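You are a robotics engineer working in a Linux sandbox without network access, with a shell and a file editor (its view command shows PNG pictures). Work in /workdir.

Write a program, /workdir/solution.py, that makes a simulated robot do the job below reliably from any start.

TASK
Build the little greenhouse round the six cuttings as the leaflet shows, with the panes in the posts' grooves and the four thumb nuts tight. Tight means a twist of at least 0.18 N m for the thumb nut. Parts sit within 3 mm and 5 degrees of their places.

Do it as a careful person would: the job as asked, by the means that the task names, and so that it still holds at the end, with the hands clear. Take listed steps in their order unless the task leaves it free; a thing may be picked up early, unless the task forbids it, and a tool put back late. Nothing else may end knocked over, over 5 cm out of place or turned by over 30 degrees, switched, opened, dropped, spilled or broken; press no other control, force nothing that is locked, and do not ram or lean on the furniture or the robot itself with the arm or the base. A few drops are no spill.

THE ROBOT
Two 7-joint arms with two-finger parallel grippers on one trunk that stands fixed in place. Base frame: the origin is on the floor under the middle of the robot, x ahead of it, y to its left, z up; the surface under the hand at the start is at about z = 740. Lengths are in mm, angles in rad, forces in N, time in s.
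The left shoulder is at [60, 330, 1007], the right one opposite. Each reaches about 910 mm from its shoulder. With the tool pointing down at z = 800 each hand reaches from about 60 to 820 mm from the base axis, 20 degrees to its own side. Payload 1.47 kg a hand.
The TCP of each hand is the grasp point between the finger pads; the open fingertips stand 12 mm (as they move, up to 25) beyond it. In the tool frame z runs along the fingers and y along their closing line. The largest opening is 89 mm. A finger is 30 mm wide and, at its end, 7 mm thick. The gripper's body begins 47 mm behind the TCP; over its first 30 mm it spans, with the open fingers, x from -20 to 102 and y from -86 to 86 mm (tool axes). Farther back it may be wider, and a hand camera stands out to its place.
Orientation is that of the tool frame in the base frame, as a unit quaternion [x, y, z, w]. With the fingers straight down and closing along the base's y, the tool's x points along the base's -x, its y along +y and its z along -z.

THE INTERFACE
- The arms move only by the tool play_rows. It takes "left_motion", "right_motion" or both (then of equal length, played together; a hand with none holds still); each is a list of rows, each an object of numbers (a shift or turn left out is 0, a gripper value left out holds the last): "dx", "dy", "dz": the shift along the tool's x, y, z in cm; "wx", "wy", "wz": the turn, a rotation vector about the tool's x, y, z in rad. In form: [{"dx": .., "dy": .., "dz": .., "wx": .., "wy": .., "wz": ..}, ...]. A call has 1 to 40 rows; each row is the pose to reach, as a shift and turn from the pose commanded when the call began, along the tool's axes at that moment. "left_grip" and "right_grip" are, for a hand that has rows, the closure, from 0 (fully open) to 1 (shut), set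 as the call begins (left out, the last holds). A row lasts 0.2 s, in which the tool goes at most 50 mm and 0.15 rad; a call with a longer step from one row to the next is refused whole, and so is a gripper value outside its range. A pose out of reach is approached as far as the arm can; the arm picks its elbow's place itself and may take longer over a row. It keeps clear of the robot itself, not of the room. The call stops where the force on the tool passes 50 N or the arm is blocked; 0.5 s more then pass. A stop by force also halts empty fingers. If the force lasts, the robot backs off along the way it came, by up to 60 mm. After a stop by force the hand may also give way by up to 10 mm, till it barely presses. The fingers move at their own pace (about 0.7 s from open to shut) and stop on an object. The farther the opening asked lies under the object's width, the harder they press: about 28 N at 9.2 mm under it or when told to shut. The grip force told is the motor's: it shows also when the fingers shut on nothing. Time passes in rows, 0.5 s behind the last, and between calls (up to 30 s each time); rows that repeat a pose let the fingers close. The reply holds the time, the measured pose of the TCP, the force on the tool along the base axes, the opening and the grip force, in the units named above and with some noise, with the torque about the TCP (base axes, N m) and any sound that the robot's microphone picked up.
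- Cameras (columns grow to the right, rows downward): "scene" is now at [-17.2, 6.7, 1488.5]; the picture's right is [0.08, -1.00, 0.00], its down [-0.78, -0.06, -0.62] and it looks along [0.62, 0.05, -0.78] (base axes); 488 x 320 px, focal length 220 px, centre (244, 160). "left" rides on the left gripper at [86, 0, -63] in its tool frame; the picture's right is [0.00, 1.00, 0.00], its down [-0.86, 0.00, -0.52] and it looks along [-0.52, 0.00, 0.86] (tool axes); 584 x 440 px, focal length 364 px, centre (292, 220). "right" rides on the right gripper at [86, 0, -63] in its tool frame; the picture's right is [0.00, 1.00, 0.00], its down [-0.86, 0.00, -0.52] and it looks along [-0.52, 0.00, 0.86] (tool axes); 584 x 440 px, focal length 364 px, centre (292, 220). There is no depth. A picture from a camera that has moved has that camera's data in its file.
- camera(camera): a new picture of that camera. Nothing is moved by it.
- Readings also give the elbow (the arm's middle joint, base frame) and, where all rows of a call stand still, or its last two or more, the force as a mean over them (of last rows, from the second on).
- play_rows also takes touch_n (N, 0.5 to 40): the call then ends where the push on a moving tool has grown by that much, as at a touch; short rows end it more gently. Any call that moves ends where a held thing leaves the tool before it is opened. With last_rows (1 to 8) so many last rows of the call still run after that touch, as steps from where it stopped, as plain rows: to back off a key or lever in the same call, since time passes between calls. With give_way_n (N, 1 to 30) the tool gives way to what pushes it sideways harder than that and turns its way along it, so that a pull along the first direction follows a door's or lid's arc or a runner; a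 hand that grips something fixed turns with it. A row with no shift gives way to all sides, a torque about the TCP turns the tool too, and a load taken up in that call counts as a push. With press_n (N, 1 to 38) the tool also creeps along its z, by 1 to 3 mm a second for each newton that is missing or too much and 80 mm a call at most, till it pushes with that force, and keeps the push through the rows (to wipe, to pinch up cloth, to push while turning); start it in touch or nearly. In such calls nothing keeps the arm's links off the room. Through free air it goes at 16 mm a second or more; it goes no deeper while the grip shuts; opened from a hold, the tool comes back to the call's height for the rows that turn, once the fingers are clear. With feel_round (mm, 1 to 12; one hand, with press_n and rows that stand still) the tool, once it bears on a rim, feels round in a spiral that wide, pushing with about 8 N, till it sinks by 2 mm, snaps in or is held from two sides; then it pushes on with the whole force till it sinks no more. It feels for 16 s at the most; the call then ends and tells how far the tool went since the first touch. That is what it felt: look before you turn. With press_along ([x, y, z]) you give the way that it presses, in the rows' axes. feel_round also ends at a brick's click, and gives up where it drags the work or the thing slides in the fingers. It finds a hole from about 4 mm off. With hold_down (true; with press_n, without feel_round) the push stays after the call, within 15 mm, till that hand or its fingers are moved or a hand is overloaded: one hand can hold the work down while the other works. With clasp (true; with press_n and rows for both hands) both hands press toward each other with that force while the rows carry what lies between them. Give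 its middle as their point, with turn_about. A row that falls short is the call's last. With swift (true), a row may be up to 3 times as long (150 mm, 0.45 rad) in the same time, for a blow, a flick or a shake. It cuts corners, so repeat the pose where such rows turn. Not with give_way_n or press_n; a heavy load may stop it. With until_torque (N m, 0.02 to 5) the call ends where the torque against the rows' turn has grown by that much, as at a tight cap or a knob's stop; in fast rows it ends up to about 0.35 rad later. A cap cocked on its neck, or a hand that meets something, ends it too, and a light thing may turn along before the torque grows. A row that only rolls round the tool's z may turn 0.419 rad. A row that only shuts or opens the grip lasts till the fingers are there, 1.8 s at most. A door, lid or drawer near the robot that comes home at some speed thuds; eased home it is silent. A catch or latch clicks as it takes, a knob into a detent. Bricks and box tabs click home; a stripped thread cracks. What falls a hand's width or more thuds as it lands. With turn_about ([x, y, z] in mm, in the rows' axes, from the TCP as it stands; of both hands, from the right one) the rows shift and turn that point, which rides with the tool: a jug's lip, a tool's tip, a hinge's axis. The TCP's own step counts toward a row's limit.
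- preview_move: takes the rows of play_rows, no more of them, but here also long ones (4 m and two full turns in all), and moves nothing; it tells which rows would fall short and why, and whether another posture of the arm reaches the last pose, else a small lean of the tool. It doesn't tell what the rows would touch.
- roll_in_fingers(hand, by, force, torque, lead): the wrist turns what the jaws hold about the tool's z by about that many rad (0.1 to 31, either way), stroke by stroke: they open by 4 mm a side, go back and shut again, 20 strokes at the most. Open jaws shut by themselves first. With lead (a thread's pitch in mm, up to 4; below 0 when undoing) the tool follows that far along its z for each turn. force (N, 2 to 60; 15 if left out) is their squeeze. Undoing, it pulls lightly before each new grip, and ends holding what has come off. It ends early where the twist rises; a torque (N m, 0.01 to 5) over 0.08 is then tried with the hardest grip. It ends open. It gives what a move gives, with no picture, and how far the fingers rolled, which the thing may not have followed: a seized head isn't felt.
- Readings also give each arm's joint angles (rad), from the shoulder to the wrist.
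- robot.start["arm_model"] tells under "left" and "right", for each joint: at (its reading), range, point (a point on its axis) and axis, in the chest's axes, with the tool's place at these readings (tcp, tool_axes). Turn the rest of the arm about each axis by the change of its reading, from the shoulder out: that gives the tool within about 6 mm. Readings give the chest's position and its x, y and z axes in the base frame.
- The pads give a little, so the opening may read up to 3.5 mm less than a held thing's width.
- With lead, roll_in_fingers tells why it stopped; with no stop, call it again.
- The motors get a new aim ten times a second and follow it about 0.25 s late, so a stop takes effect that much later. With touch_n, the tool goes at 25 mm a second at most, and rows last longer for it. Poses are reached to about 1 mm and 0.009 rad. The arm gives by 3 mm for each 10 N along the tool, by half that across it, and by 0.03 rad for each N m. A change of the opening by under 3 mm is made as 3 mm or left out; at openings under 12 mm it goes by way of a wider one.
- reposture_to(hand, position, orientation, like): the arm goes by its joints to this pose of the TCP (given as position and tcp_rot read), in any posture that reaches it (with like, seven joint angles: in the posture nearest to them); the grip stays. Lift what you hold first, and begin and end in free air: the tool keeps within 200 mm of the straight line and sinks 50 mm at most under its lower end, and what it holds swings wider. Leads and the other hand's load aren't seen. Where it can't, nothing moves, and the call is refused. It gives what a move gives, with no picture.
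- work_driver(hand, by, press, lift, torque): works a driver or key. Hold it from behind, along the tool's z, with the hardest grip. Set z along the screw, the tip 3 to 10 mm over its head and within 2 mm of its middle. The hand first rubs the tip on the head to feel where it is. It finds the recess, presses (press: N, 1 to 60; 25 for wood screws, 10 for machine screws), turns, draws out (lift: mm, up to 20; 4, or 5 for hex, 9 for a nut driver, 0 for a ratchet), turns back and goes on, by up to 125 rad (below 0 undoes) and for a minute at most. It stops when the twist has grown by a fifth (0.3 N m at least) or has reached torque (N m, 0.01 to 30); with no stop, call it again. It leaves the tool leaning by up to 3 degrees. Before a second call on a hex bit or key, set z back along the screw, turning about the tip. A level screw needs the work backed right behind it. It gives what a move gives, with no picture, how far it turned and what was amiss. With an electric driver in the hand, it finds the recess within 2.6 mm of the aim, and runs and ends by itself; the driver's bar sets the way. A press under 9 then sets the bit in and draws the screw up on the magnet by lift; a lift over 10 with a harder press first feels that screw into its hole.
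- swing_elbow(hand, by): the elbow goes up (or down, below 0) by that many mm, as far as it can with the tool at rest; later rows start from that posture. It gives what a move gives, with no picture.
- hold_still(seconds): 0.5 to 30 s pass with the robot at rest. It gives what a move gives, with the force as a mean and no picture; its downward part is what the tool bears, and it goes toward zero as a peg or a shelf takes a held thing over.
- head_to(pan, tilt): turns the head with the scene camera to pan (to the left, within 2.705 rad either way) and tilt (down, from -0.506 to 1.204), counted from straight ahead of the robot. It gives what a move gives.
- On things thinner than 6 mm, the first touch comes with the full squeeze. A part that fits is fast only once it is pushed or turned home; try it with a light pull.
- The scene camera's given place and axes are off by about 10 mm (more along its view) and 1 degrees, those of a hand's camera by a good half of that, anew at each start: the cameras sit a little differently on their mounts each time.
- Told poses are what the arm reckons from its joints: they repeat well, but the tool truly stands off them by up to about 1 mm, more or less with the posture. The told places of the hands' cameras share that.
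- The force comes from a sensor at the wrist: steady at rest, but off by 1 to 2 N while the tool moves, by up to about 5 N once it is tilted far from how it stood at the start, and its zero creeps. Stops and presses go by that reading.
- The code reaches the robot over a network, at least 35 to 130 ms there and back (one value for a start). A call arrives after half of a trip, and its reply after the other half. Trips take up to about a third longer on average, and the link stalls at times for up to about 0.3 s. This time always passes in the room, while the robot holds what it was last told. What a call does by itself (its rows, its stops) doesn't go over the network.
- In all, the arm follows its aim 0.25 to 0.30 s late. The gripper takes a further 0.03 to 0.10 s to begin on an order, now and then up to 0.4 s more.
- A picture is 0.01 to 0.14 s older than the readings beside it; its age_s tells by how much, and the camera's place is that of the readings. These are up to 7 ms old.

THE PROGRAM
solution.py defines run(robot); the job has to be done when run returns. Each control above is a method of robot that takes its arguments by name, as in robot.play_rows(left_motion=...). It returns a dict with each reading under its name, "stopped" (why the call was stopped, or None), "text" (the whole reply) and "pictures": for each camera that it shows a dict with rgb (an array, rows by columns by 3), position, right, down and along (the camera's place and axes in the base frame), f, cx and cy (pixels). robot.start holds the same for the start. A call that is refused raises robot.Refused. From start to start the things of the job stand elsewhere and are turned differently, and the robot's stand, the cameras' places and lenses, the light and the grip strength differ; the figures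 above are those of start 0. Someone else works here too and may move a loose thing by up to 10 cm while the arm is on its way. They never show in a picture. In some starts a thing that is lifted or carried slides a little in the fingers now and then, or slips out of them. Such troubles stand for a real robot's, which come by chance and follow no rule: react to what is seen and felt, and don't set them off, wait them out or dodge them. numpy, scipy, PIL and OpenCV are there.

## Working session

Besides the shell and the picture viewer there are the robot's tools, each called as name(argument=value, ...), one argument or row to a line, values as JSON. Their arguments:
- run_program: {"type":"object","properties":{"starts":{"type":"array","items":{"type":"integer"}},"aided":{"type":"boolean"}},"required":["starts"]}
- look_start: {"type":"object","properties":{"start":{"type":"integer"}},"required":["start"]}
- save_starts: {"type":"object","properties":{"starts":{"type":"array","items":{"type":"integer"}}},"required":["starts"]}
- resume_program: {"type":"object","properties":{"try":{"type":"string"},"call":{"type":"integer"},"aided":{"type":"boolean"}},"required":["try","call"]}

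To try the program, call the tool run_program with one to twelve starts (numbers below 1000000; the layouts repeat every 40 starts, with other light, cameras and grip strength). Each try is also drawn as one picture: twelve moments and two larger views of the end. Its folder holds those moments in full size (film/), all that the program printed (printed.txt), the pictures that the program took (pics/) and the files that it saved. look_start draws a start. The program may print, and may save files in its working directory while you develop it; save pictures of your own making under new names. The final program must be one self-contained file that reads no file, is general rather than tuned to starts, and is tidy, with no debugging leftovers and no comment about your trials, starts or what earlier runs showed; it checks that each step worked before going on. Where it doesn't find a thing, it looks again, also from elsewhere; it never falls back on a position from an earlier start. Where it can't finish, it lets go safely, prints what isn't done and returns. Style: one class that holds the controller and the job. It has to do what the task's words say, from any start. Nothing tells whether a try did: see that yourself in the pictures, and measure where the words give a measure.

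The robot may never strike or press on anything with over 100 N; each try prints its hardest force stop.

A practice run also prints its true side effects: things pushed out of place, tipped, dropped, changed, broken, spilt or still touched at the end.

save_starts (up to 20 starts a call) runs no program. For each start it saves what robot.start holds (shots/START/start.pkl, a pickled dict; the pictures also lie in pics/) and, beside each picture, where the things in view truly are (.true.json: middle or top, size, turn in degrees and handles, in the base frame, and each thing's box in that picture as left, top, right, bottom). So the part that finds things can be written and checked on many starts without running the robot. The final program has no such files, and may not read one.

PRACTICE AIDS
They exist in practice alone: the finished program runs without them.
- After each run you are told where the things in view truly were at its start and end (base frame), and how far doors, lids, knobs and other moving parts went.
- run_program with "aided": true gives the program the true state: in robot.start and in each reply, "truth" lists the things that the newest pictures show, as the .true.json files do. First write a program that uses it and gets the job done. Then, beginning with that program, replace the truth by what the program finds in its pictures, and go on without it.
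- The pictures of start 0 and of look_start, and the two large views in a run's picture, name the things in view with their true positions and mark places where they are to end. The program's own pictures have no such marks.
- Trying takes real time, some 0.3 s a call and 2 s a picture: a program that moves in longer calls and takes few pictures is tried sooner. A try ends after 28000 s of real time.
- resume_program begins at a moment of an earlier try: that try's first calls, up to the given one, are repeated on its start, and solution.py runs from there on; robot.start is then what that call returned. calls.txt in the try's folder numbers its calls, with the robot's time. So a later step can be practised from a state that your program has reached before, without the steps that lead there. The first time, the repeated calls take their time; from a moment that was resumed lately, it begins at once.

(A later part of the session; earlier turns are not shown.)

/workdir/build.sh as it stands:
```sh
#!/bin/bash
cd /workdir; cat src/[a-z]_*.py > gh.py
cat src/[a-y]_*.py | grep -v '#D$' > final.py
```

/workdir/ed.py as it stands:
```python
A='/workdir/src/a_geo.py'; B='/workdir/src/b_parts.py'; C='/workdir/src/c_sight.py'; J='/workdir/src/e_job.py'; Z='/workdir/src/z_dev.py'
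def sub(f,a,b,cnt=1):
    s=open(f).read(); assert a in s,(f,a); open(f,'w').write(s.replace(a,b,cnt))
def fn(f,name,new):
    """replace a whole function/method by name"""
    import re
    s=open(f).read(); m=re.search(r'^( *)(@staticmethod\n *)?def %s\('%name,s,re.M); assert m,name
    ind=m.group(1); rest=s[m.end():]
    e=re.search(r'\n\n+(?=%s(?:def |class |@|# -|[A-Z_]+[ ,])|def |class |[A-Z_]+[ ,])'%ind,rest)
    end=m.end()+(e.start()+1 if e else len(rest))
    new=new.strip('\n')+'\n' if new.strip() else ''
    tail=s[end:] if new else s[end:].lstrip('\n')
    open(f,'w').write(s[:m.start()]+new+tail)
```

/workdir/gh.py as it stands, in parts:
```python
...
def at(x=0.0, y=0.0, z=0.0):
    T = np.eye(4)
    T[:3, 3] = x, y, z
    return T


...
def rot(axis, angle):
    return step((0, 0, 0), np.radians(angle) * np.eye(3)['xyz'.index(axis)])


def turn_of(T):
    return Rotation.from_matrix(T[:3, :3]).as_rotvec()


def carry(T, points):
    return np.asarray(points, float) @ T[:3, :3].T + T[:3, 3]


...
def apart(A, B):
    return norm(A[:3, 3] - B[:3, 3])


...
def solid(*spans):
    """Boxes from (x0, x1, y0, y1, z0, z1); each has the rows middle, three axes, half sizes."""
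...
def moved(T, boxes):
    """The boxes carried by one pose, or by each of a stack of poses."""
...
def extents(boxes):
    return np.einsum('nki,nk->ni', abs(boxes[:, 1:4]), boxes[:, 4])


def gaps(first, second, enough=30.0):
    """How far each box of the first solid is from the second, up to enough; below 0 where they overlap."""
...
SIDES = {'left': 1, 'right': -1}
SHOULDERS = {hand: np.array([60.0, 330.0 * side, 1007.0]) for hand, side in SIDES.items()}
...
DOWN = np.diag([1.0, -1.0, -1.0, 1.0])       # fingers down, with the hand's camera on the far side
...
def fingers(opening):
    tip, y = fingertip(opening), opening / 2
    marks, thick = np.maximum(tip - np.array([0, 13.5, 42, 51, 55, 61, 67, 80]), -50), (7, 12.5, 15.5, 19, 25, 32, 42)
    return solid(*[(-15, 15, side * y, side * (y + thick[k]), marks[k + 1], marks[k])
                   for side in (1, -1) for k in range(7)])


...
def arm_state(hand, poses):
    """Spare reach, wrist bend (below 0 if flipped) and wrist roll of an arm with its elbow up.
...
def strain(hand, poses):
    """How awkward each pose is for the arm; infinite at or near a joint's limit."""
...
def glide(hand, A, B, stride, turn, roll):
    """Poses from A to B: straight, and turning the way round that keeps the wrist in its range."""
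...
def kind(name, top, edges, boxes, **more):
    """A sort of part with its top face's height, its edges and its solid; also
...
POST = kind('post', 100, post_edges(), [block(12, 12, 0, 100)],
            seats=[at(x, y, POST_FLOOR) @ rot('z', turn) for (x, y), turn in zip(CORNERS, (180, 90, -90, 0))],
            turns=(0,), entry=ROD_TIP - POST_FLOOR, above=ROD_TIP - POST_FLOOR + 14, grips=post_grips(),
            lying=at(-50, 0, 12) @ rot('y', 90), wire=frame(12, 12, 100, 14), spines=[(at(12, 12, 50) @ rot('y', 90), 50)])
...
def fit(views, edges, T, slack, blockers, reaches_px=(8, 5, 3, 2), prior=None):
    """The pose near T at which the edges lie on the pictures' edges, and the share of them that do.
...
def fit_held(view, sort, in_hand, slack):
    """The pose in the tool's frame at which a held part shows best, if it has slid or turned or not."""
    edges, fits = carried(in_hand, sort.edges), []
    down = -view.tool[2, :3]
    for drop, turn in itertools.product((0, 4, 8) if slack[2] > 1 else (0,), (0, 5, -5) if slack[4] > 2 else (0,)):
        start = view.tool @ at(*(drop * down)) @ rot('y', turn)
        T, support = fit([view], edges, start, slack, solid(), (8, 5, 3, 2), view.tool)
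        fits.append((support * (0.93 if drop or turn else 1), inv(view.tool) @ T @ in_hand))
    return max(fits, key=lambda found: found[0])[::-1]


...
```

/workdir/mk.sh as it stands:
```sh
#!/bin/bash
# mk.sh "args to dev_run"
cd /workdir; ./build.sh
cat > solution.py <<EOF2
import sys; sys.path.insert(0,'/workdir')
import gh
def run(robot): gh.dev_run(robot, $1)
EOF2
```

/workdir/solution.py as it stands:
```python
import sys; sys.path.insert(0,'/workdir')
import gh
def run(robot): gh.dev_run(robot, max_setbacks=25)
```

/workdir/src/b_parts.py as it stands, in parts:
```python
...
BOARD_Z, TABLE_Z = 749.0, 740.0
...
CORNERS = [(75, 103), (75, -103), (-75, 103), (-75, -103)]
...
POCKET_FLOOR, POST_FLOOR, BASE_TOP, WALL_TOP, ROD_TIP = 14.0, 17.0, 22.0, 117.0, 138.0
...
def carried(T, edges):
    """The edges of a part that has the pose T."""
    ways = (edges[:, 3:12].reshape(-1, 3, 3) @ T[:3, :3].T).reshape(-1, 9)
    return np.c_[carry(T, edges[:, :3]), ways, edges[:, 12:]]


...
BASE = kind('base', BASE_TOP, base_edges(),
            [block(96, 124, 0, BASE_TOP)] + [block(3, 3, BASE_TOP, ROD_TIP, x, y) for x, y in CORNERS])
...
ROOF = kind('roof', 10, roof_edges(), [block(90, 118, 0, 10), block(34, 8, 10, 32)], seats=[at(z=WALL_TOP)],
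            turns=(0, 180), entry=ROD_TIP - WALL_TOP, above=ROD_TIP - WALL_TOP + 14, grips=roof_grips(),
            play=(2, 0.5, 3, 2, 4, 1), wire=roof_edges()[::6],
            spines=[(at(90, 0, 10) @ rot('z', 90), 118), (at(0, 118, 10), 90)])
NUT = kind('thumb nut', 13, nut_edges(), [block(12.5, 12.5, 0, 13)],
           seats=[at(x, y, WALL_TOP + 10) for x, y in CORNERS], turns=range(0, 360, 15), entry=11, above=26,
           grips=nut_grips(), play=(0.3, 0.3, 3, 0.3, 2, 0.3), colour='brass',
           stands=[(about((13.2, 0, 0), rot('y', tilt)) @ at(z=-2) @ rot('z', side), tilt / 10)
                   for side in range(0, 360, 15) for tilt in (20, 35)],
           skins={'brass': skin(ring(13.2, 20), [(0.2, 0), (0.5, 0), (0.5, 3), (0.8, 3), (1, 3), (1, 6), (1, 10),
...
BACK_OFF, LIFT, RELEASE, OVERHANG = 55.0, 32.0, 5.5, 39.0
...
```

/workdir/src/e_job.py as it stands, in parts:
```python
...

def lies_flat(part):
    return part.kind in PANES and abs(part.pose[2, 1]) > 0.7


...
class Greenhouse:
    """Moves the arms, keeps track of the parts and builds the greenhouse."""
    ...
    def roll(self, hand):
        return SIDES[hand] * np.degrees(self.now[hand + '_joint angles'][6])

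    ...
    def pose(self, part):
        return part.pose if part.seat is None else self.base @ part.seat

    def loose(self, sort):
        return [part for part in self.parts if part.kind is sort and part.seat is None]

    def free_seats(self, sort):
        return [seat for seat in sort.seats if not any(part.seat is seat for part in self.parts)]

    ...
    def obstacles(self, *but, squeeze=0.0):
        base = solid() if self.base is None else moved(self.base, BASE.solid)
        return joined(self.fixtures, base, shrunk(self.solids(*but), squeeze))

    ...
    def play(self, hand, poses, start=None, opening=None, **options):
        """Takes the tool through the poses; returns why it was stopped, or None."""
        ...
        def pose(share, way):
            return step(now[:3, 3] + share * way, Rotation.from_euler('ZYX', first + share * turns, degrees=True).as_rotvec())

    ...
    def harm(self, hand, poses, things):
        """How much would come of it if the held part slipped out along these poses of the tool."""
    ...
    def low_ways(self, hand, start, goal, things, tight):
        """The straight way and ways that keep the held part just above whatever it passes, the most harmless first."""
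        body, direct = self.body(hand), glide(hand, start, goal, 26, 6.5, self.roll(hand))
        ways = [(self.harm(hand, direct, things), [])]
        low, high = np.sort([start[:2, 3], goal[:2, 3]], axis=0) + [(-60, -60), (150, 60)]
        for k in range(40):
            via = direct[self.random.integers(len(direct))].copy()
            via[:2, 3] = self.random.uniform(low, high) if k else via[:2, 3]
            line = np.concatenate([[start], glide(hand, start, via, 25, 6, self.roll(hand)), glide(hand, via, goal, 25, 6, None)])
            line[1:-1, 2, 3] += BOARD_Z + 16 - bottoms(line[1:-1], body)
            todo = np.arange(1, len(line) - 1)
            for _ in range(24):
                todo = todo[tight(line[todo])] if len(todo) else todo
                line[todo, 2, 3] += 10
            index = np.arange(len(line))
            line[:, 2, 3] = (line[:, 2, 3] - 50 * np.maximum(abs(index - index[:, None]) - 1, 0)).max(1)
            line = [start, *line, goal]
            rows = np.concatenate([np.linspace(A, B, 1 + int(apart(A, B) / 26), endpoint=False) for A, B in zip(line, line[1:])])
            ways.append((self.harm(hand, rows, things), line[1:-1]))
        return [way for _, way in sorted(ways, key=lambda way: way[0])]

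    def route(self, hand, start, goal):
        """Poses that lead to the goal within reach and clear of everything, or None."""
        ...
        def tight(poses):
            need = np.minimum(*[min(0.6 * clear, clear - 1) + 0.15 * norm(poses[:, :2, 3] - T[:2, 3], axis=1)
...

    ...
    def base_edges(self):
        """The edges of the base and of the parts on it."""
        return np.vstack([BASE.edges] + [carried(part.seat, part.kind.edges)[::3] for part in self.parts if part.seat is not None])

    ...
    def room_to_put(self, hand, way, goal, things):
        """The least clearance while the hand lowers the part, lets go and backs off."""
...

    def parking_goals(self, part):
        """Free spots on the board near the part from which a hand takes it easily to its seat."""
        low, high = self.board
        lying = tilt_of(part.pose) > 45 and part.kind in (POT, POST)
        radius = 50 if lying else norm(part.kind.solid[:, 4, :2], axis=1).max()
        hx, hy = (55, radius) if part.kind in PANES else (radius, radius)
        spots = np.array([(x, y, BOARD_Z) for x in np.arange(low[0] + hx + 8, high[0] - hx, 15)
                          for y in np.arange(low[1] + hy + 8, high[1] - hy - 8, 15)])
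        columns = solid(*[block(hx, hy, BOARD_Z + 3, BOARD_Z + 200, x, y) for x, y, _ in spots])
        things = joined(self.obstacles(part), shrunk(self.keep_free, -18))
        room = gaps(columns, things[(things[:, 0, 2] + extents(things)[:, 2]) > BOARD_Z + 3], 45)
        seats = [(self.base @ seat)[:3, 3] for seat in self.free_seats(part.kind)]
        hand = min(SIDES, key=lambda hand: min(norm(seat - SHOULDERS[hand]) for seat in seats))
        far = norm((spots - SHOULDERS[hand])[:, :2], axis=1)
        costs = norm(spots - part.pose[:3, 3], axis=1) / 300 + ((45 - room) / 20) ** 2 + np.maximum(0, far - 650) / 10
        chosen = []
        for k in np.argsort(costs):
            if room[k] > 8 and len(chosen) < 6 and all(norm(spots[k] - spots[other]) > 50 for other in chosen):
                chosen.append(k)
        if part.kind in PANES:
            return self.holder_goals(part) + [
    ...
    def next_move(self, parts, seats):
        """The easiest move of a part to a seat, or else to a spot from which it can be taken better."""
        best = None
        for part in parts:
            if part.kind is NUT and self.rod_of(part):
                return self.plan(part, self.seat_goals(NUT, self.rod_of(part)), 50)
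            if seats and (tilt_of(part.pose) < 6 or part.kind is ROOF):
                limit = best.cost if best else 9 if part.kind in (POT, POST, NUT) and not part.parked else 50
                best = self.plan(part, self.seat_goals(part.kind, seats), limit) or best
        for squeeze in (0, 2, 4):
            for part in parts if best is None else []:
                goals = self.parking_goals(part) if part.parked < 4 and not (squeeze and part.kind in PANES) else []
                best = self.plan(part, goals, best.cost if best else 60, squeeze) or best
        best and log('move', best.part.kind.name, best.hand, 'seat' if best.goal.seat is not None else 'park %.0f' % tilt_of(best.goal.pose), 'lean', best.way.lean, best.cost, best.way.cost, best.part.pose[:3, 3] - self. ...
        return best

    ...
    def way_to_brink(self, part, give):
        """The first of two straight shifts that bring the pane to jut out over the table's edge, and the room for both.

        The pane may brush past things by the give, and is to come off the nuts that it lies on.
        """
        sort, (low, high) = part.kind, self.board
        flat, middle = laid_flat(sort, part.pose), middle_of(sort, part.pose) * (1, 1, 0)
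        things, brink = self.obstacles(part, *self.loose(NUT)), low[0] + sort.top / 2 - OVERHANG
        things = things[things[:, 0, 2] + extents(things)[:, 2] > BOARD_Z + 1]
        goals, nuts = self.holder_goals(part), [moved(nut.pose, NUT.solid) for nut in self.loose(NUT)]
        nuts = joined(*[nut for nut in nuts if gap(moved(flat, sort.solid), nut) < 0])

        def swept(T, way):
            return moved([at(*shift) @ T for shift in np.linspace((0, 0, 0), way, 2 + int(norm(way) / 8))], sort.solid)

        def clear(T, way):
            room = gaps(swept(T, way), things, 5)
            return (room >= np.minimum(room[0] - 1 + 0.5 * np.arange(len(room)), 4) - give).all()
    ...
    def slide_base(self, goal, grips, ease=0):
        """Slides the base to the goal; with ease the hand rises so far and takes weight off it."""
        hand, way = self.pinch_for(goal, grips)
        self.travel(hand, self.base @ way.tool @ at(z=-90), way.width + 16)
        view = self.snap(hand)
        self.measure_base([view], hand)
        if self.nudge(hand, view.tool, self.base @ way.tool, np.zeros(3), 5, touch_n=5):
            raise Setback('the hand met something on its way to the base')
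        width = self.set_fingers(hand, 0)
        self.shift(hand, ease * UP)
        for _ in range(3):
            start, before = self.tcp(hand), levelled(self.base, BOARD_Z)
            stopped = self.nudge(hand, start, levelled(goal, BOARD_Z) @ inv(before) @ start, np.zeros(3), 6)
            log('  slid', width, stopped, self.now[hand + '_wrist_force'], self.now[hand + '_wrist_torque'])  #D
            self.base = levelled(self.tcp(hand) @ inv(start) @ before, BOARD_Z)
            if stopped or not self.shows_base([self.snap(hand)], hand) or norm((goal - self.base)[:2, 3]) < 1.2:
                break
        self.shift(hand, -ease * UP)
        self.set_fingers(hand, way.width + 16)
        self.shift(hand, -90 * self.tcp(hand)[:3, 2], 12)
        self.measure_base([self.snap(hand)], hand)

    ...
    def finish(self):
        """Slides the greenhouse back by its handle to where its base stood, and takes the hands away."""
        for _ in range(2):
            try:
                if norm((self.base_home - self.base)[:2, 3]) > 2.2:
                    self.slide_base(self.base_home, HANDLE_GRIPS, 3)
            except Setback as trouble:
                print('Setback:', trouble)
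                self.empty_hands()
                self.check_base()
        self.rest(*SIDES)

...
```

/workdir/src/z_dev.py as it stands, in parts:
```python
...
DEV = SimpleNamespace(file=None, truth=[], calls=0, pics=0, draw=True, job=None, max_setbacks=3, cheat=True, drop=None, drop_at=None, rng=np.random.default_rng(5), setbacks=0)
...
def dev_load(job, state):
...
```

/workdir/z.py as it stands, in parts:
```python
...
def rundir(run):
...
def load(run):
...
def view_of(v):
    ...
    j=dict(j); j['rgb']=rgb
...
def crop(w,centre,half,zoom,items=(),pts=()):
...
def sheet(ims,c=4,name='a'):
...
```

View /workdir/v/a.png

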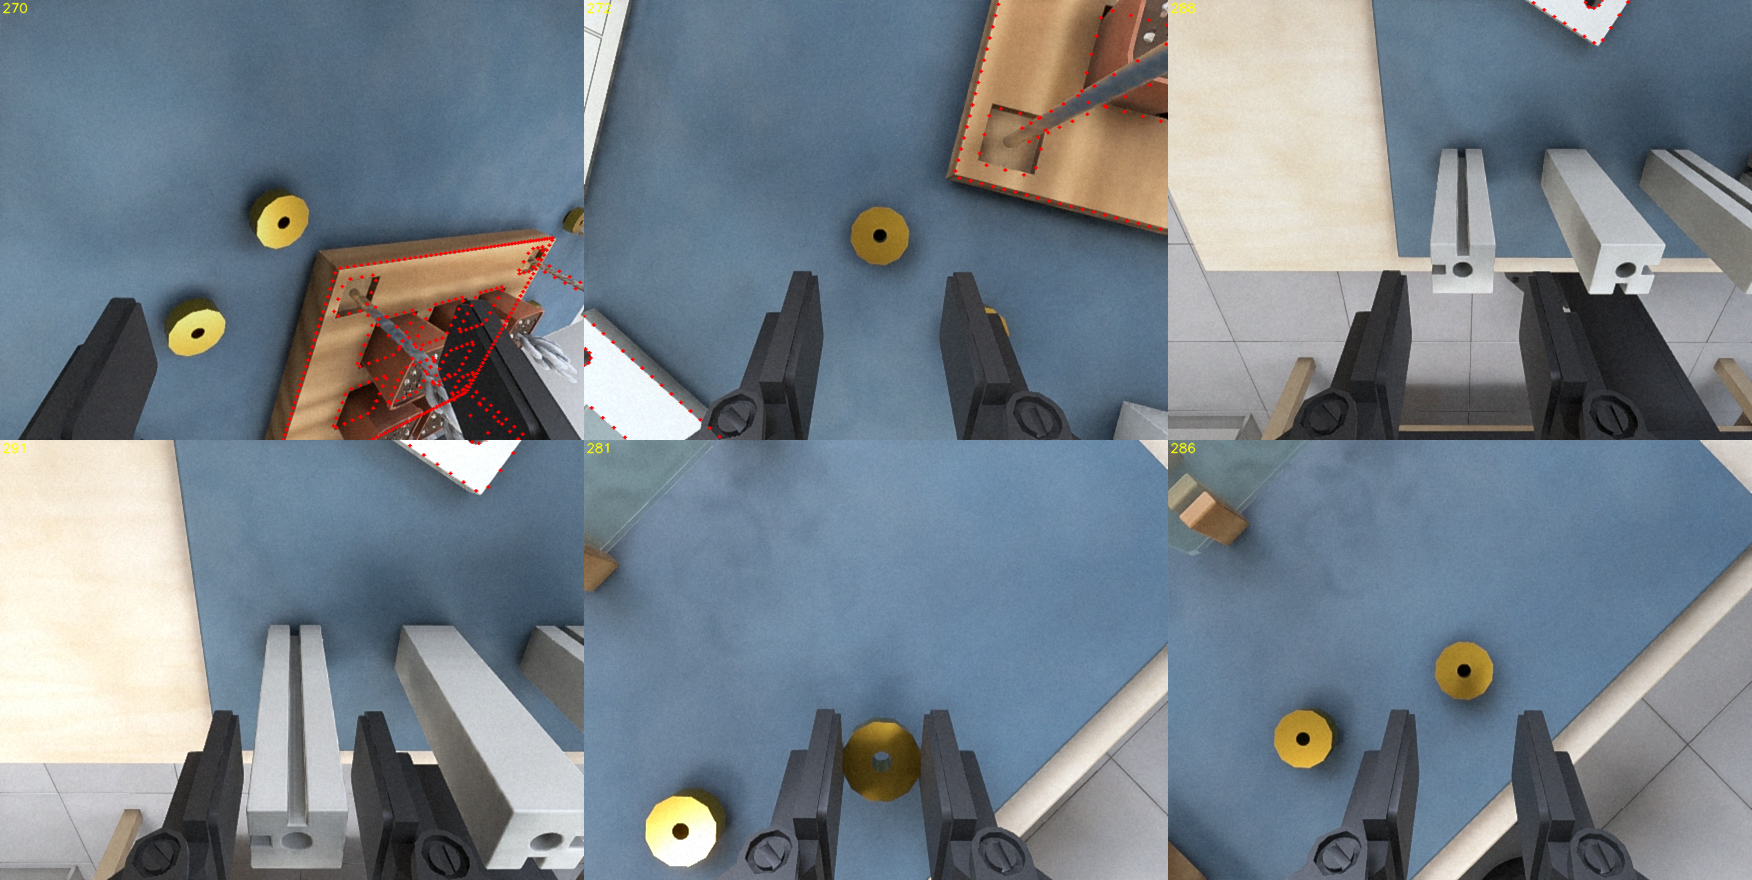

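```bash
cd /workdir; cat t14.py | head -20; sed -n 99,108p src/z_dev.py; grep -E "^29[3-7] " runs/047_start267/joints.txt | cut -c1-200; cat > t17.py <<'EOF'
from z import *
from builtins import print
np.set_printoptions(precision=0,suppress=True,linewidth=200)
class R: start={}
j=Greenhouse(R); gh.dev_load(j,rundir('47:267')+'/end.pkl')
S=pickle.load(open(rundir('47:267')+'/state2.pkl','rb')); j.random=S['random']; j.base=S['base']
V=load('47:267'); hand='left'; part=j.held[hand]
way=min(POST.grips,key=lambda w:apart(w.in_hand,part.in_hand)+50*norm(turn_of(inv(w.in_hand)@part.in_hand)))
print(part.in_hand*100, way.in_hand*100)
part.in_hand=way.in_hand
start=at(z=15)@V[294]['tool']; goal=V[297]['tool']
for k in range(40):
    j.random.integers(20)
    if k: j.random.uniform([0,0],[1,1])
gh.DEV.file=sys.stdout
P=np.array(j.route(hand,start,goal))@part.in_hand
print(P[:,:3,3]-[0,0,749])
print([ (p.kind.name,p.pose[:3,3]) for p in j.parts if p.seat is None])
EOF
python3 t17.py
```

```text
from z import *
import sys,time
def job_at(s):
    d=s.file.rsplit('/',1)[0]; n=int(s.file.split('study')[1][:-4]); rec=None
    with open(d+'/views.pkl','rb') as f:
        while True:
            try: r=pickle.load(f)
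            except EOFError: break
            if r['n']<=n: rec=r
    j=Greenhouse(SimpleNamespace(start={})); dev_load(j,d+'/state0.pkl'); j.base=rec['base']; j.parts=[]
    for k,T,seated in rec['parts']:
        p=new_part(KIND[k],T); j.parts.append(p)
        if seated: p.seat=min(p.kind.seats,key=lambda q:apart(j.base@q,T))
    DEV.truth=s.truth; return j
if __name__=='__main__':
  for pat in sys.argv[1:]:
    run,n=pat.split(':')
    for s in studies(run):
      if s.file.endswith('study%s.pkl'%n):
        j=job_at(s); t=time.time(); print(s.tag, j.missing(s.sort))
def dev_route(self, hand, start, goal, way, poses, things):
    part = self.held[hand]
    if apart(start, goal) > 100:
        h = bottoms(poses @ part.in_hand, part.kind.solid) - BOARD_Z
        log('  route', 'low' if len(way) > 2 else 'HIGH', len(poses), 'harm %.0f' % self.harm(hand, poses, things), np.round(h[::3]).astype(int))


real_take, real_play = Greenhouse.take, Greenhouse.play


293 left [579. 369. 837.] [  6.  19. -11. 115.   5.  46.  -8.] [ 205.  325. 1267.]
295 left [580. 369. 849.] [  6.  18. -11. 115.   4.  47.  -7.] [ 201.  325. 1269.]
296 left [ 535. -137.  989.] [46. 47. -2. 44.  1. 89. 45.] [ 236.  152. 1168.]
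[[ 100.    0.    5. -286.]
 [   0. -100.    2. -152.]
 [   5.   -2. -100. 9465.]
 [   0.    0.    0.  100.]] [[ 100.    0.    0.    0.]
 [  -0. -100.   -0.   -0.]
 [  -0.   -0. -100. 8906.]
 [   0.    0.    0.  100.]]Traceback (most recent call last):
  File "/workdir/t17.py", line 16, in <module>
    P=np.array(j.route(hand,start,goal))@part.in_hand
               ~~~~~~~^^^^^^^^^^^^^^^^^
  File "/workdir/gh.py", line 1283, in route
    empty or self.dev_route(hand, start, goal, way, np.concatenate(legs), things)  #D
             ~~~~~~~~~~~~~~^^^^^^^^^^^^^^^^^^^^^^^^^^^^^^^^^^^^^^^^^^^^^^^^^^^^^^
  File "/workdir/gh.py", line 2356, in dev_route
    log('  route', 'low' if len(way) > 2 else 'HIGH', len(poses), 'harm %.0f' % self.harm(hand, poses, things), np.round(h[::3]).astype(int))
    ~~~^^^^^^^^^^^^^^^^^^^^^^^^^^^^^^^^^^^^^^^^^^^^^^^^^^^^^^^^^^^^^^^^^^^^^^^^^^^^^^^^^^^^^^^^^^^^^^^^^^^^^^^^^^^^^^^^^^^^^^^^^^^^^^^^^^^^^^
  File "/workdir/gh.py", line 2269, in log
    DEV.file.write('%d %.0fs %s\n' % (DEV.calls, DEV.job.now.get('clock', 0), text)); DEV.file.flush()
                                                 ^^^^^^^^^^^
AttributeError: 'NoneType' object has no attribute 'now'
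```

```bash
cd /workdir; sed -i 's/^gh.DEV.file=sys.stdout/gh.DEV.file=sys.stdout; gh.DEV.job=j/' t17.py; python3 t17.py | tail -48
```

```text
[[ 100.    0.    5. -286.]
 [   0. -100.    2. -152.]
 [   5.   -2. -100. 9465.]
 [   0.    0.    0.  100.]] [[ 100.    0.    0.    0.]
 [  -0. -100.   -0.   -0.]
 [  -0.   -0. -100. 8906.]
 [   0.    0.    0.  100.]]
299 522s  route low 35 harm 166 [16 56 26 26 26 36 36 76 116 116 136 156]
[[ 580.  369.   16.]
 [ 588.  365.   36.]
 [ 597.  360.   56.]
 [ 613.  350.   56.]
 [ 630.  341.   56.]
 [ 638.  336.   41.]
 [ 646.  331.   26.]
 [ 663.  321.   26.]
 [ 679.  312.   26.]
 [ 696.  302.   26.]
 [ 712.  293.   26.]
 [ 703.  270.   26.]
 [ 694.  248.   26.]
 [ 684.  225.   26.]
 [ 680.  214.   31.]
 [ 675.  202.   36.]
 [ 666.  180.   36.]
 [ 657.  157.   36.]
 [ 647.  135.   36.]
 [ 638.  112.   36.]
 [ 633.  101.   56.]
 [ 629.   90.   76.]
 [ 624.   78.   96.]
 [ 619.   67.  116.]
 [ 610.   45.  116.]
 [ 601.   22.  116.]
 [ 591.   -1.  116.]
 [ 582.  -23.  116.]
 [ 573.  -46.  116.]
 [ 564.  -68.  116.]
 [ 559.  -79.  136.]
 [ 554.  -91.  156.]
 [ 545. -113.  156.]
 [ 536. -136.  156.]
 [ 536. -136.  152.]
 [ 536. -136.  152.]]
[('roof', array([795., 325., 750.])), ('post', array([ 536., -140.,  889.])), ('post', array([580., 183., 749.])), ('post', array([580., 245., 749.])), ('post', array([581., 307., 750.])), ('long pane', array([ 835., -335.,  749.])), ('long pane', array([ 790., -335.,  749.])), ('short pane', array([ 700., -335.,  749.])), ('short pane', array([ 745., -335.,  749.])), ('thumb nut', array([674., 154., 749.])), ('thumb nut', array([ 567., -323.,  749.])), ('thumb nut', array([ 715., -228.,  749.])), ('thumb nut', array([ 596., -248.,  749.]))]
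```

```bash
cd /workdir; sed -n '/^ROOF = /,/^NUT = /p' src/b_parts.py; sed -n '/^POST = /,/^[A-Z_]* = /p' src/b_parts.py; sed -n '/^def post_grips/,/^def /p' src/b_parts.py; cat > t18.py <<'EOF'
from z import *
from builtins import print
np.set_printoptions(precision=1,suppress=True,linewidth=200)
V=load('47:267')
H=at(0,0,89)@DOWN
ims=[]
for n in (294,297,299):
    w=view_of(V[n]); R=[]
    for d in range(0,30,3):
      for t in (0,5,-5,10,-10):
        T,s=fit([w],carried(H,POST.edges),w.tool@at(z=d)@rot('y',t),(2,.5,3,.5,4,.5),solid(),(8,5,3,2))
        R.append((s,inv(w.tool)@T))
    s,T=max(R,key=lambda r:r[0]); print(n,s,T[:3,3],np.degrees(turn_of(T)),V[n]['w'])
    ims.append(crop(w,(292,300),(140,140),3,[(POST.edges,w.tool@T@H)]))
sheet(ims,3)
EOF
python3 t18.py; grep -h " grip " runs/04[3-7]*/log.txt | awk '{gsub(/[\[\]]/," "); n=NF; if ($(n-3)>4.0) print}' | cut -c1-100 | sort -k4,4 | awk '{print $4,$5,$(NF-3),$(NF-1)}' | tr '\n' ';'
```

```text
ROOF = kind('roof', 10, roof_edges(), [block(90, 118, 0, 10), block(34, 8, 10, 32)], seats=[at(z=WALL_TOP)],
            turns=(0, 180), entry=ROD_TIP - WALL_TOP, above=ROD_TIP - WALL_TOP + 14, grips=roof_grips(),
            play=(2, 0.5, 3, 2, 4, 1), wire=roof_edges()[::6],
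            spines=[(at(90, 0, 10) @ rot('z', 90), 118), (at(0, 118, 10), 90)])
NUT = kind('thumb nut', 13, nut_edges(), [block(12.5, 12.5, 0, 13)],
POST = kind('post', 100, post_edges(), [block(12, 12, 0, 100)],
            seats=[at(x, y, POST_FLOOR) @ rot('z', turn) for (x, y), turn in zip(CORNERS, (180, 90, -90, 0))],
            turns=(0,), entry=ROD_TIP - POST_FLOOR, above=ROD_TIP - POST_FLOOR + 14, grips=post_grips(),
            lying=at(-50, 0, 12) @ rot('y', 90), wire=frame(12, 12, 100, 14), spines=[(at(12, 12, 50) @ rot('y', 90), 50)])
SHORT_PANE = pane_kind('short pane', 67.5, [at(0, y, BASE_TOP) for y in (103, -103)])
def post_grips():
    grips = [grip((0, 0, 76), side, lean, 24.0, (12 - depth) / 6, depth) for side in range(0, 360, 90)
             for lean in range(-90, 91, 5) for depth in ((12, 4, -1) if abs(lean) > 35 else (12,))]
    grips += [grip((0, 0, 52), side, lean, 24.0, 2 + (12 - depth) / 6, depth, rough=True) for side in range(0, 360, 90)
              for lean in (45, 60, 75, 90, -45, -60, -75, -90) for depth in (12, 4)]
    flip = about(50 * UP, rot('z', 90) @ rot('x', 180))
    return grips + [SimpleNamespace(**{**vars(way), 'tool': flip @ way.tool, 'cost': way.cost + 2, 'rough': True})
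                    for way in grips if abs(way.lean) > 35]


def sees_end(half, in_hand):
294 0.6893021625914688 [ 0.4  0.2 -0.4] [ 0.2 -0.4  0. ] 24.0
297 0.7529454873460708 [ 2.3  0.  16.9] [ 0.9 -6.6 -0. ] 24.0
299 0.6711331506952226 [ 1.7  0.1 17.6] [ 1.  -6.5 -0. ] 24.0
post 0.40 4.77 -4.58;post 0.42 4.23 0.06;post 0.77 10.58 0.2;post 0.61 5.18 -0.28;
```

View /workdir/v/a.png

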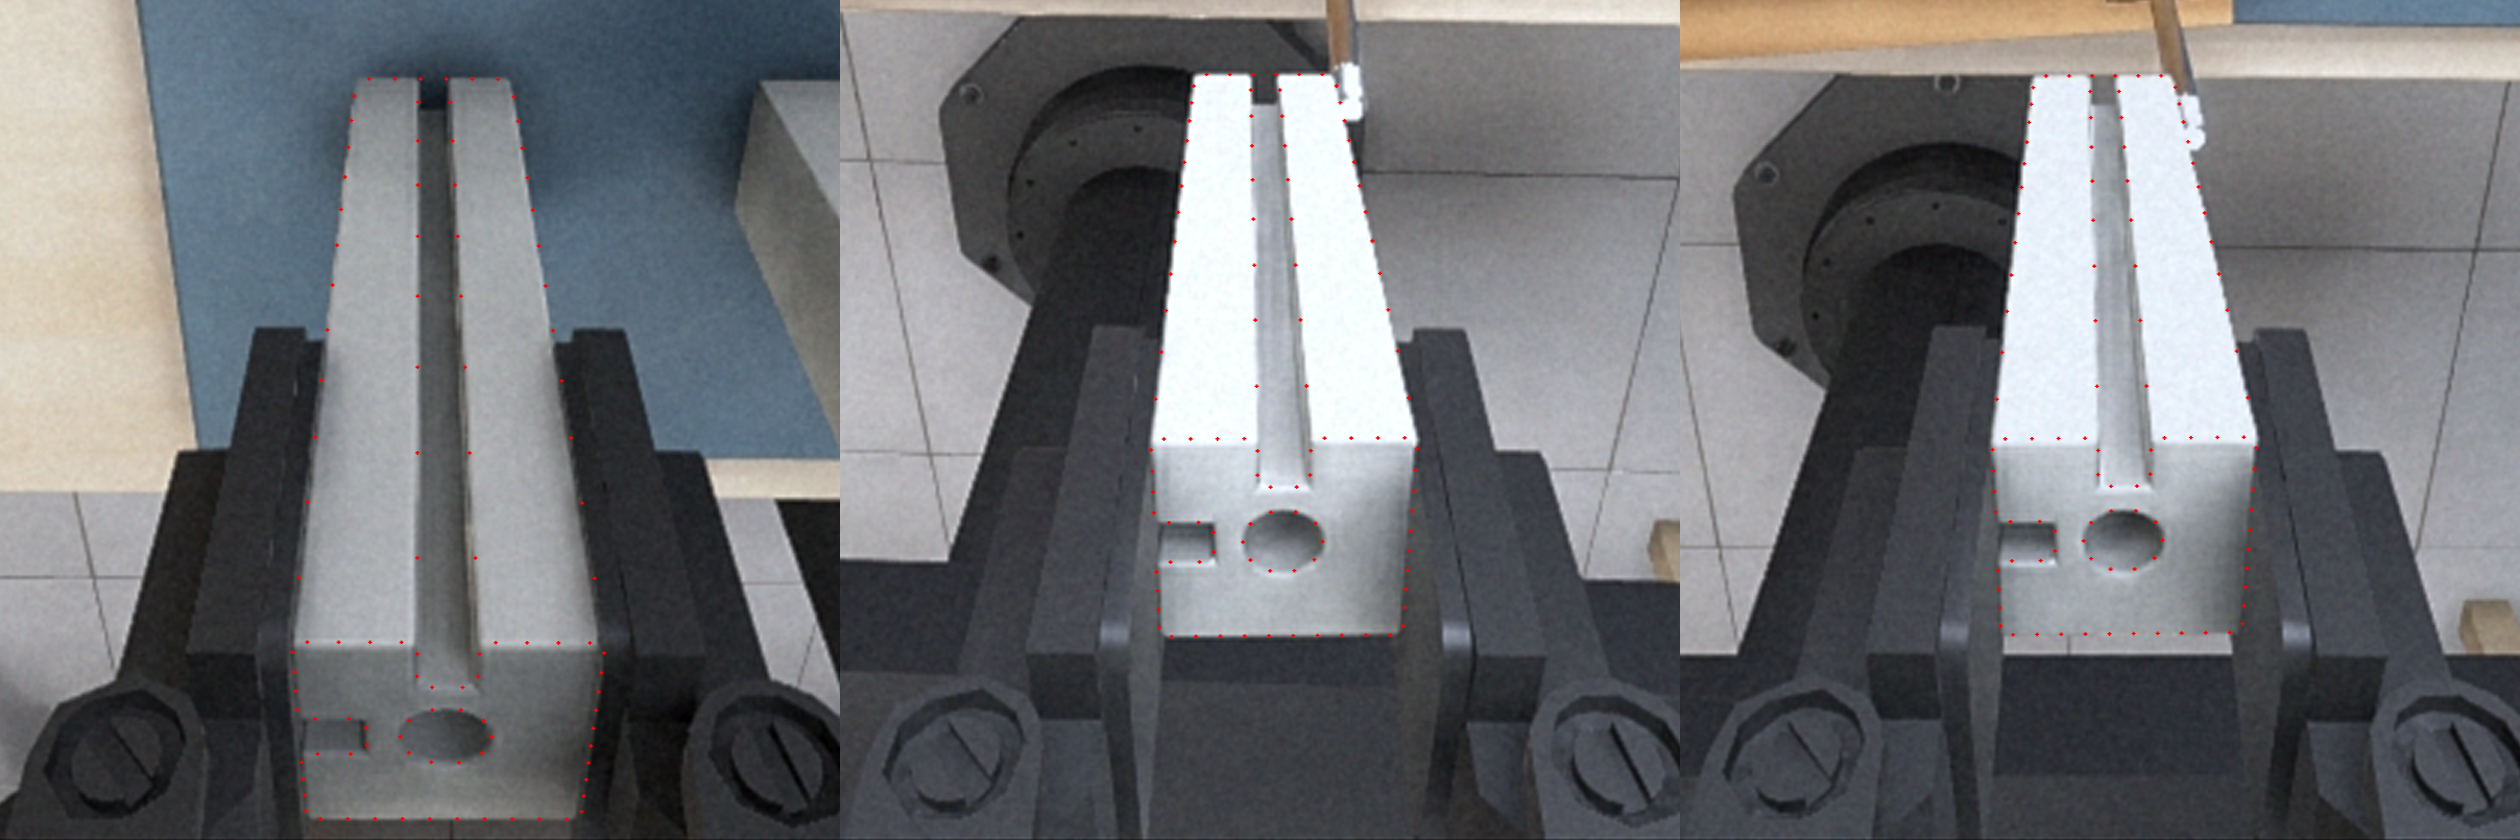

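```bash
cd /workdir; cat > t17.py <<'EOF'
from z import *
from builtins import print
np.set_printoptions(precision=1,suppress=True,linewidth=200)
class R: start={}
j=Greenhouse(R); gh.dev_load(j,rundir('47:267')+'/end.pkl')
gh.DEV.file=sys.stdout; gh.DEV.job=j
hand='left'; part=j.held[hand]
goals=j.parking_goals(part); print(len(goals), [g.pose[:3,3] for g in goals[::12]])
costs=[g.cost+strain(hand,g.pose@inv(part.in_hand))[0] for g in goals]
for k in np.argsort(costs)[:8]:
    T=goals[k].pose@inv(part.in_hand)
    print(costs[k],T[:3,3],np.ravel(arm_state(hand,T)),j.room_to_put(hand,part,goals[k],j.obstacles()))
EOF
python3 t17.py; for k in cutting post "short pane" "long pane" roof "thumb nut"; do echo -n "$k: "; grep -h " grip $k" runs/04[4-7]*/log.txt | sed 's/.*grip [a-z ]*//' | awk '{print $1}' | sort -n | awk '{a[NR]=$1} END{print NR, a[1],a[int(NR*.05)+1],a[int(NR*.25)],a[int(NR/2)],a[NR]}'; done; sed -n '/^def kind/,/^def /p' src/b_parts.py; sed -n '/^def pane_kind/,/^POST = /p' src/b_parts.py; sed -n '/^def pane_grips/,/^def /p' src/b_parts.py; sed -n '326,337p' src/b_parts.py
```

```text
72 [array([ 625.5, -383.7,  749. ]), array([ 535.5, -398.7,  749. ]), array([ 535.5, -233.7,  749. ]), array([ 580.5, -428.7,  749. ]), array([ 535.5, -458.7,  749. ]), array([ 625.5, -458.7,  749. ])]
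inf [ 623.8 -383.3  843.7] [-176.9   80.2   52.4] 0
inf [ 623.8 -384.2  843.7] [-182.5   81.4   82.9] 0
inf [ 624.3 -385.   843.7] [-190.1   83.   113. ] 0
inf [ 625.1 -385.4  843.7] [-197.6   84.6  142.8] 0
inf [ 626.1 -385.4  843.7] [-203.1   85.7  172.3] 0
inf [ 626.9 -384.9  843.7] [-205.1   86.1 -158.2] 0
inf [ 627.3 -384.   843.7] [-203.    85.8 -128.8] 0
inf [ 627.3 -383.1  843.7] [-197.4   84.6  -99.3] 0
cutting: 256 0.14 0.32 0.40 0.45 0.71
post: 174 0.40 0.51 0.61 0.66 0.89
short pane: 27 0.44 0.50 0.68 0.80 0.91
long pane: 27 0.25 0.41 0.52 0.64 0.80
roof: 20 0.73 0.74 0.75 0.82 0.84
thumb nut: 186 0.39 0.57 0.62 0.66 0.78
def kind(name, top, edges, boxes, **more):
    """A sort of part with its top face's height, its edges and its solid; also

    seats: where its sort belongs on the base; turns: those that leave it the same;
    entry and above: how far over its seat it may first touch, and is clear of its neighbours;
    hover and entered: how far over its entry it is lined up, and how far under it it has surely gone in;
    signs, enough: the edges by which it is found on the board, and the support that they need;
    colour, skins: its colour as a whole and patch by patch; grips: the ways to hold it;
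    play: how far it may shift and turn in the fingers, as far as its edges tell, along and about the tool's axes;
    fallen: the edges that show when it has fallen over; wire: a few of them; spines: its long edges and their halves;
    stands: tilts, each with a cost, from which it falls upright; lying: its pose on one side.
    """
    usual = dict(colour=None, signs=edges, fallen=edges, enough=0.45, hover=4, entered=6, stands=[], play=(1.5, 0.5, 4, 0.7, 5, 0.7))
    return SimpleNamespace(name=name, top=top, edges=edges, solid=solid(*boxes), **{**usual, **more})


def pane_kind(name, half, seats):
def pane_kind(name, half, seats):
    return kind(name, 94, pane_edges(half), [block(half, 1.5, 0, 94)], seats=seats, turns=(0, 180), entry=95, above=127,
                hover=9, entered=7, enough=0.3, signs=np.vstack([pane_edges(half), holder_edges(half)]), grips=pane_grips(half),
                play=(0.01, 0.5, 0.01, 0.5, 0.01, 0.5), fallen=vivid(frame(half, 1.5, 94, 6)), wire=frame(half, 0.01, 94, 26),
                spines=[(at(), half), (at(half, 0, 47) @ rot('y', 90), 47)])


BASE = kind('base', BASE_TOP, base_edges(),
            [block(96, 124, 0, BASE_TOP)] + [block(3, 3, BASE_TOP, ROD_TIP, x, y) for x, y in CORNERS])
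POT = kind('cutting', POT_HEIGHT, pot_edges(),
           [block(19.8, 19.8, 0, 20), block(23, 23, 20, POT_HEIGHT), block(13, 13, POT_HEIGHT, 84)],
           seats=[at(x, y, POCKET_FLOOR) for x, y in POCKETS], turns=range(0, 360, 90),
           entry=BASE_TOP - POCKET_FLOOR, above=60, entered=4.5, grips=pot_grips(), enough=0.36,
           colour='pot', skins=pot_skins(),
           play=(1.5, 0.5, 4, 4, 5, 3), lying=at(-35, 0, 17.4) @ rot('y', 82.5),
           stands=[(about((17, 0, 0), rot('y', 10)) @ rot('z', side), 2) for side in range(0, 360, 90)])
POST = kind('post', 100, post_edges(), [block(12, 12, 0, 100)],
def pane_grips(half):
    grips = []
    for side, lean, slant in itertools.product((0, 180), range(-10, 41, 5), (0, 5, -5, 10, -10, 16, -16, 21, -21)):
        depth = 20 if abs(slant) <= 5 else 14 if abs(slant) <= 10 else 9
        for offset in range(-30, int(half) - 15, 10):
            point = (offset * (1 - side / 90), 0, 94 + 12 - depth)
            grips.append(grip(point, side, lean, 3.0, (slant / 5) ** 2 + (offset / 35) ** 2, skew=rot('x', slant)))
    rims = ([at(x, 0, 94) for x in np.linspace(16 - half, half - 16, 7)]
            + [at(end * half, 0, z) @ rot('y', 90 * end) for end in (1, -1) for z in (25, 50, 75)])
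    for rim, flip, side, lean, slant in itertools.product(rims, (0, 180), (0, 180), *[range(-45, 46, 15)] * 2):
        a, b = np.radians([abs(lean), abs(slant)])
        deepest = 13 - 7.6 * b + 5 * np.sin(a)
        way = grip((0, 0, 0), side, lean, 3.0, 4 + (slant / 15) ** 2, (deepest - 15 * np.sin(a)) / np.cos(a), 0, rot('x', slant), True)
        way.span = max(3.0, 2 * (deepest * np.sin(b) + 4.5) / np.cos(b) - 22)
        way.tool, way.in_hand = about(47 * UP, rot('x', flip)) @ rim @ way.tool, way.in_hand @ inv(rim)
        grips.append(way)
    for way in grips:
        way.cost += 0 if way.rough or sees_end(half, way.in_hand) else 8
    return grips


def roof_grips():
                                               (list(itertools.product((31, -31), (29, -29))), 0, 17.2, 1))
             for x, y in places for turn in (0, 180) for lean in (0, 5)]
HANDLE_GRIPS = [grip((0, 0, WALL_TOP + 25 + 15 * np.sin(np.radians(abs(lean)))), side, lean, 16.0)
                for side in (0, 180) for lean in range(-35, 36, 5)]
BACK_OFF, LIFT, RELEASE, OVERHANG = 55.0, 32.0, 5.5, 39.0
NUT_TORQUE = 0.28
PATIENCE = 10
ROUND = [(1, 0), (1, 1), (0, 1), (-1, 1), (-1, 0), (-1, -1), (0, -1), (1, -1), (1, 0), (0, 0), (0, 0)]
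FLOORS = (0, 22, 44, 66, 96, 127)
JIGGLES = [(0, 0), (0, 0), (2, 0), (0, 1.5), (1, 0.5), (0, 2.5), (3, 0)]
PROBES = [(0, 0), (0, 0), (1, 0), (-1, 0), (0, 1), (0, -1), (2, 0), (-2, 0), (1, 1), (-1, -1), (1, -1), (-1, 1)]
PANE_PROBES = list(itertools.product((0, 2, -2, 4, -4, 6, -6), (0, 1.2, -1.2), (0, 1.2, -1.2)))
```

```bash
cd /workdir; cat > /tmp/e.py <<'EOF'
from ed import *
sub(C,'''itertools.product((0, 4, 8) if slack[2] > 1 else (0,), (0, 5, -5) if slack[4] > 2 else (0,)):''','''itertools.product(range(0, SLIDE, 4) if slack[2] > 1 else (0,), (0, 5, -5) if slack[4] > 2 else (0,)):''')
sub(C,'''support * (0.93 if drop or turn else 1)''','''support * (0.93 - 0.003 * drop if drop or turn else 1)''')
sub(B,'''BACK_OFF, LIFT, RELEASE, OVERHANG = 55.0, 32.0, 5.5, 39.0
''','''BACK_OFF, LIFT, RELEASE, OVERHANG = 55.0, 32.0, 5.5, 39.0
SLIDE = 22
''')
sub(B,'above=ROD_TIP - POST_FLOOR + 14','above=ROD_TIP - POST_FLOOR + 20')
sub(B,'above=ROD_TIP - WALL_TOP + 14','above=ROD_TIP - WALL_TOP + 20')
sub(J,'''        """The straight way and ways that keep the held part just above whatever it passes, the most harmless first."""
        body, direct = self.body(hand), glide(hand, start, goal, 26, 6.5, self.roll(hand))
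        ways = [(self.harm(hand, direct, things), [])]
''','''        """Ways that keep the held part low, the most harmless first; it clears things even if it slides in the fingers."""
        part, body, direct = self.held[hand], self.body(hand), glide(hand, start, goal, 26, 6.5, self.roll(hand))
        ways = []

        def snags(poses):
            slid = moved(at(z=-SLIDE) @ poses @ part.in_hand, part.kind.solid)
            return gaps(slid, over_board(things), 5).reshape(len(poses), -1).min(1) < 3

''')
sub(J,'''todo = todo[tight(line[todo])] if len(todo) else todo''','''todo = todo[tight(line[todo]) | snags(line[todo])] if len(todo) else todo''')
sub(J,'''room = gaps(columns, things[(things[:, 0, 2] + extents(things)[:, 2]) > BOARD_Z + 3], 45)''','''room = gaps(columns, over_board(things), 45)''')
sub(J,'''        things, brink = self.obstacles(part, *self.loose(NUT)), low[0] + sort.top / 2 - OVERHANG
        things = things[things[:, 0, 2] + extents(things)[:, 2] > BOARD_Z + 1]
''','''        things, brink = over_board(self.obstacles(part, *self.loose(NUT))), low[0] + sort.top / 2 - OVERHANG
''')
sub(J,'''def lies_flat(part):''','''def over_board(things):
    return things[things[:, 0, 2] + extents(things)[:, 2] > BOARD_Z + 2]


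def astray(base, goal):
    """How far the base's rods are from where they would be at the goal."""
    rods = [(x, y, 0) for x, y in CORNERS]
    return norm((carry(base, rods) - carry(goal, rods))[:, :2], axis=1).max()


def lies_flat(part):''')
sub(J,'''    def parking_goals(self, part):
        """Free spots on the board near the part from which a hand takes it easily to its seat."""''','''    def parking_goals(self, part, hand=None):
        """Free spots on the board near the part, within easy reach of the hand or else of the one nearest to a seat."""''')
sub(J,'''        hand = min(SIDES, key=lambda hand: min(norm(seat - SHOULDERS[hand]) for seat in seats))''','''        hand = hand or min(SIDES, key=lambda hand: min(norm(seat - SHOULDERS[hand]) for seat in seats))''')
sub(J,'''        goals = self.parking_goals(part)
''','''        goals = self.parking_goals(part, hand)
''')
sub(J,'''norm((goal - self.base)[:2, 3]) < 1.2''','''astray(self.base, goal) < 1.5''')
sub(J,'''norm((self.base_home - self.base)[:2, 3]) > 2.2''','''astray(self.base, self.base_home) > 2.2''')
sub(J,'''        """The edges of the base and of the parts on it."""
        return np.vstack([BASE.edges] + [carried(part.seat, part.kind.edges)[::3] for part in self.parts if part.seat is not None])''','''        """The edges of the base and of the parts on it; once the nuts are on, they tell more than the roof, which has play."""
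        parts = [part for part in self.parts if part.seat is not None and (part.kind is not ROOF or self.free_seats(NUT))]
        return np.vstack([BASE.edges] + [carried(part.seat, part.kind.edges)[::3] for part in parts])''')
EOF
python3 /tmp/e.py; ./build.sh; sed -n '/def low_ways/,/def route/p' src/e_job.py; sed -n '/^def furniture/,/^def /p' src/b_parts.py; grep -n "far = norm" src/e_job.py
```

```text
    def low_ways(self, hand, start, goal, things, tight):
        """Ways that keep the held part low, the most harmless first; it clears things even if it slides in the fingers."""
        part, body, direct = self.held[hand], self.body(hand), glide(hand, start, goal, 26, 6.5, self.roll(hand))
        ways = []

        def snags(poses):
            slid = moved(at(z=-SLIDE) @ poses @ part.in_hand, part.kind.solid)
            return gaps(slid, over_board(things), 5).reshape(len(poses), -1).min(1) < 3

        low, high = np.sort([start[:2, 3], goal[:2, 3]], axis=0) + [(-60, -60), (150, 60)]
        for k in range(40):
            via = direct[self.random.integers(len(direct))].copy()
            via[:2, 3] = self.random.uniform(low, high) if k else via[:2, 3]
            line = np.concatenate([[start], glide(hand, start, via, 25, 6, self.roll(hand)), glide(hand, via, goal, 25, 6, None)])
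            line[1:-1, 2, 3] += BOARD_Z + 16 - bottoms(line[1:-1], body)
            todo = np.arange(1, len(line) - 1)
            for _ in range(24):
                todo = todo[tight(line[todo]) | snags(line[todo])] if len(todo) else todo
                line[todo, 2, 3] += 10
            index = np.arange(len(line))
            line[:, 2, 3] = (line[:, 2, 3] - 50 * np.maximum(abs(index - index[:, None]) - 1, 0)).max(1)
            line = [start, *line, goal]
            rows = np.concatenate([np.linspace(A, B, 1 + int(apart(A, B) / 26), endpoint=False) for A, B in zip(line, line[1:])])
            ways.append((self.harm(hand, rows, things), line[1:-1]))
        return [way for _, way in sorted(ways, key=lambda way: way[0])]

    def route(self, hand, start, goal):
def furniture(low, high):
    """The board between two corners and the table, with room left for whatever stands beside the board."""
    beside = [(low[0], high[0], rim + way * far, rim + way * 500, TABLE_Z, TABLE_Z + height)
              for way, rim in ((-1, low[1]), (1, high[1])) for far, height in ((58, 9), (98, 61), (122, 101))]
    return solid((low[0], high[0], low[1], high[1], 0, BOARD_Z), (low[0] - 20, 1500, -1500, 1500, 0, TABLE_Z), *beside)


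def edge(a, b, face, other, radius=0.0, spacing=4.0):
631:        far = norm((spots - SHOULDERS[hand])[:, :2], axis=1)
```

```bash
cd /workdir; ./mk.sh "first=3,state='/workdir/runs/047_start267/end.pkl',max_setbacks=25"; sed -n 74,82p src/z_dev.py
```

```text
def dev_setback(self, trouble):
    DEV.setbacks += 1
    if DEV.setbacks > DEV.max_setbacks or str(trouble).endswith(('was not found', 'next part')) and DEV.setbacks > 0 and getattr(DEV, 'last', 0) == str(trouble):
        raise RuntimeError('too many: %s' % trouble)
    DEV.last = str(trouble)
    if 0:
        raise RuntimeError('too many: %s' % trouble)
```

resume_program(
  try="047_start267",
  call=299,
  aided=true,
)

```text
start 267: the program ran to its end; ended at 986 s after 276 calls; force stops 0; side effects: none; picture: runs/048_start267/film.png
truly, at the start (base frame, mm): cocoon cutting middle [552.0, -197.0, 791.0], turned -150.0 degrees; cocoon cutting middle [703.0, -464.0, 791.0], turned -96.0 degrees; cocoon cutting middle [555.0, -425.0, 791.0], turned 90.0 degrees; cocoon cutting middle [560.0, -123.0, 791.0], turned -159.0 degrees; cocoon cutting middle [552.0, -539.0, 773.0], turned 13.0 degrees; cocoon cutting middle [646.0, -363.0, 791.0], turned 161.0 degrees; corner post middle [580.0, 370.0, 799.0], turned 0.0 degrees; corner post middle [580.0, 308.0, 799.0], turned -180.0 degrees; corner post middle [580.0, 246.0, 799.0], turned -90.0 degrees; corner post middle [580.0, 184.0, 799.0], turned 90.0 degrees; long pane middle [835.0, -335.0, 796.0], turned -90.0 degrees; long pane middle [790.0, -335.0, 796.0], turned -90.0 degrees; short pane middle [745.0, -335.0, 796.0], turned -90.0 degrees; short pane middle [700.0, -335.0, 796.0], turned -90.0 degrees; greenhouse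 roof middle [795.0, 327.0, 765.0], turned 152.0 degrees; thumb nut middle [574.0, 96.0, 755.0], turned 13.0 degrees
truly, at the end (base frame, mm): cocoon cutting middle [573.0, -47.0, 805.0], turned -85.0 degrees; cocoon cutting middle [631.0, 16.0, 805.0], turned 94.0 degrees; cocoon cutting middle [635.0, -42.0, 805.0], turned 95.0 degrees; cocoon cutting middle [576.0, -105.0, 805.0], turned -86.0 degrees; cocoon cutting middle [638.0, -100.0, 805.0], turned -175.0 degrees; cocoon cutting middle [568.0, 11.0, 805.0], turned -86.0 degrees; corner post middle [687.0, -142.0, 816.0], turned 95.0 degrees; corner post middle [671.0, 63.0, 816.0], turned -175.0 degrees; corner post middle [521.0, 52.0, 816.0], turned -86.0 degrees; corner post middle [537.0, -154.0, 816.0], turned 5.0 degrees; long pane middle [835.0, -329.0, 776.0], turned -88.0 degrees; long pane middle [529.0, -50.0, 818.0], turned -86.0 degrees; short pane middle [597.0, 57.0, 818.0], turned 5.0 degrees; short pane middle [612.0, -149.0, 818.0], turned 5.0 degrees; greenhouse roof middle [795.0, 327.0, 765.0], turned 152.0 degrees; thumb nut middle [597.0, -247.0, 755.0], turned 28.0 degrees
Setback: a long pane slipped out
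Setback: no hand can take the next part
Setback: no hand can take the next part
FAILED RuntimeError('too many: no hand can take the next part')
calls 575
```

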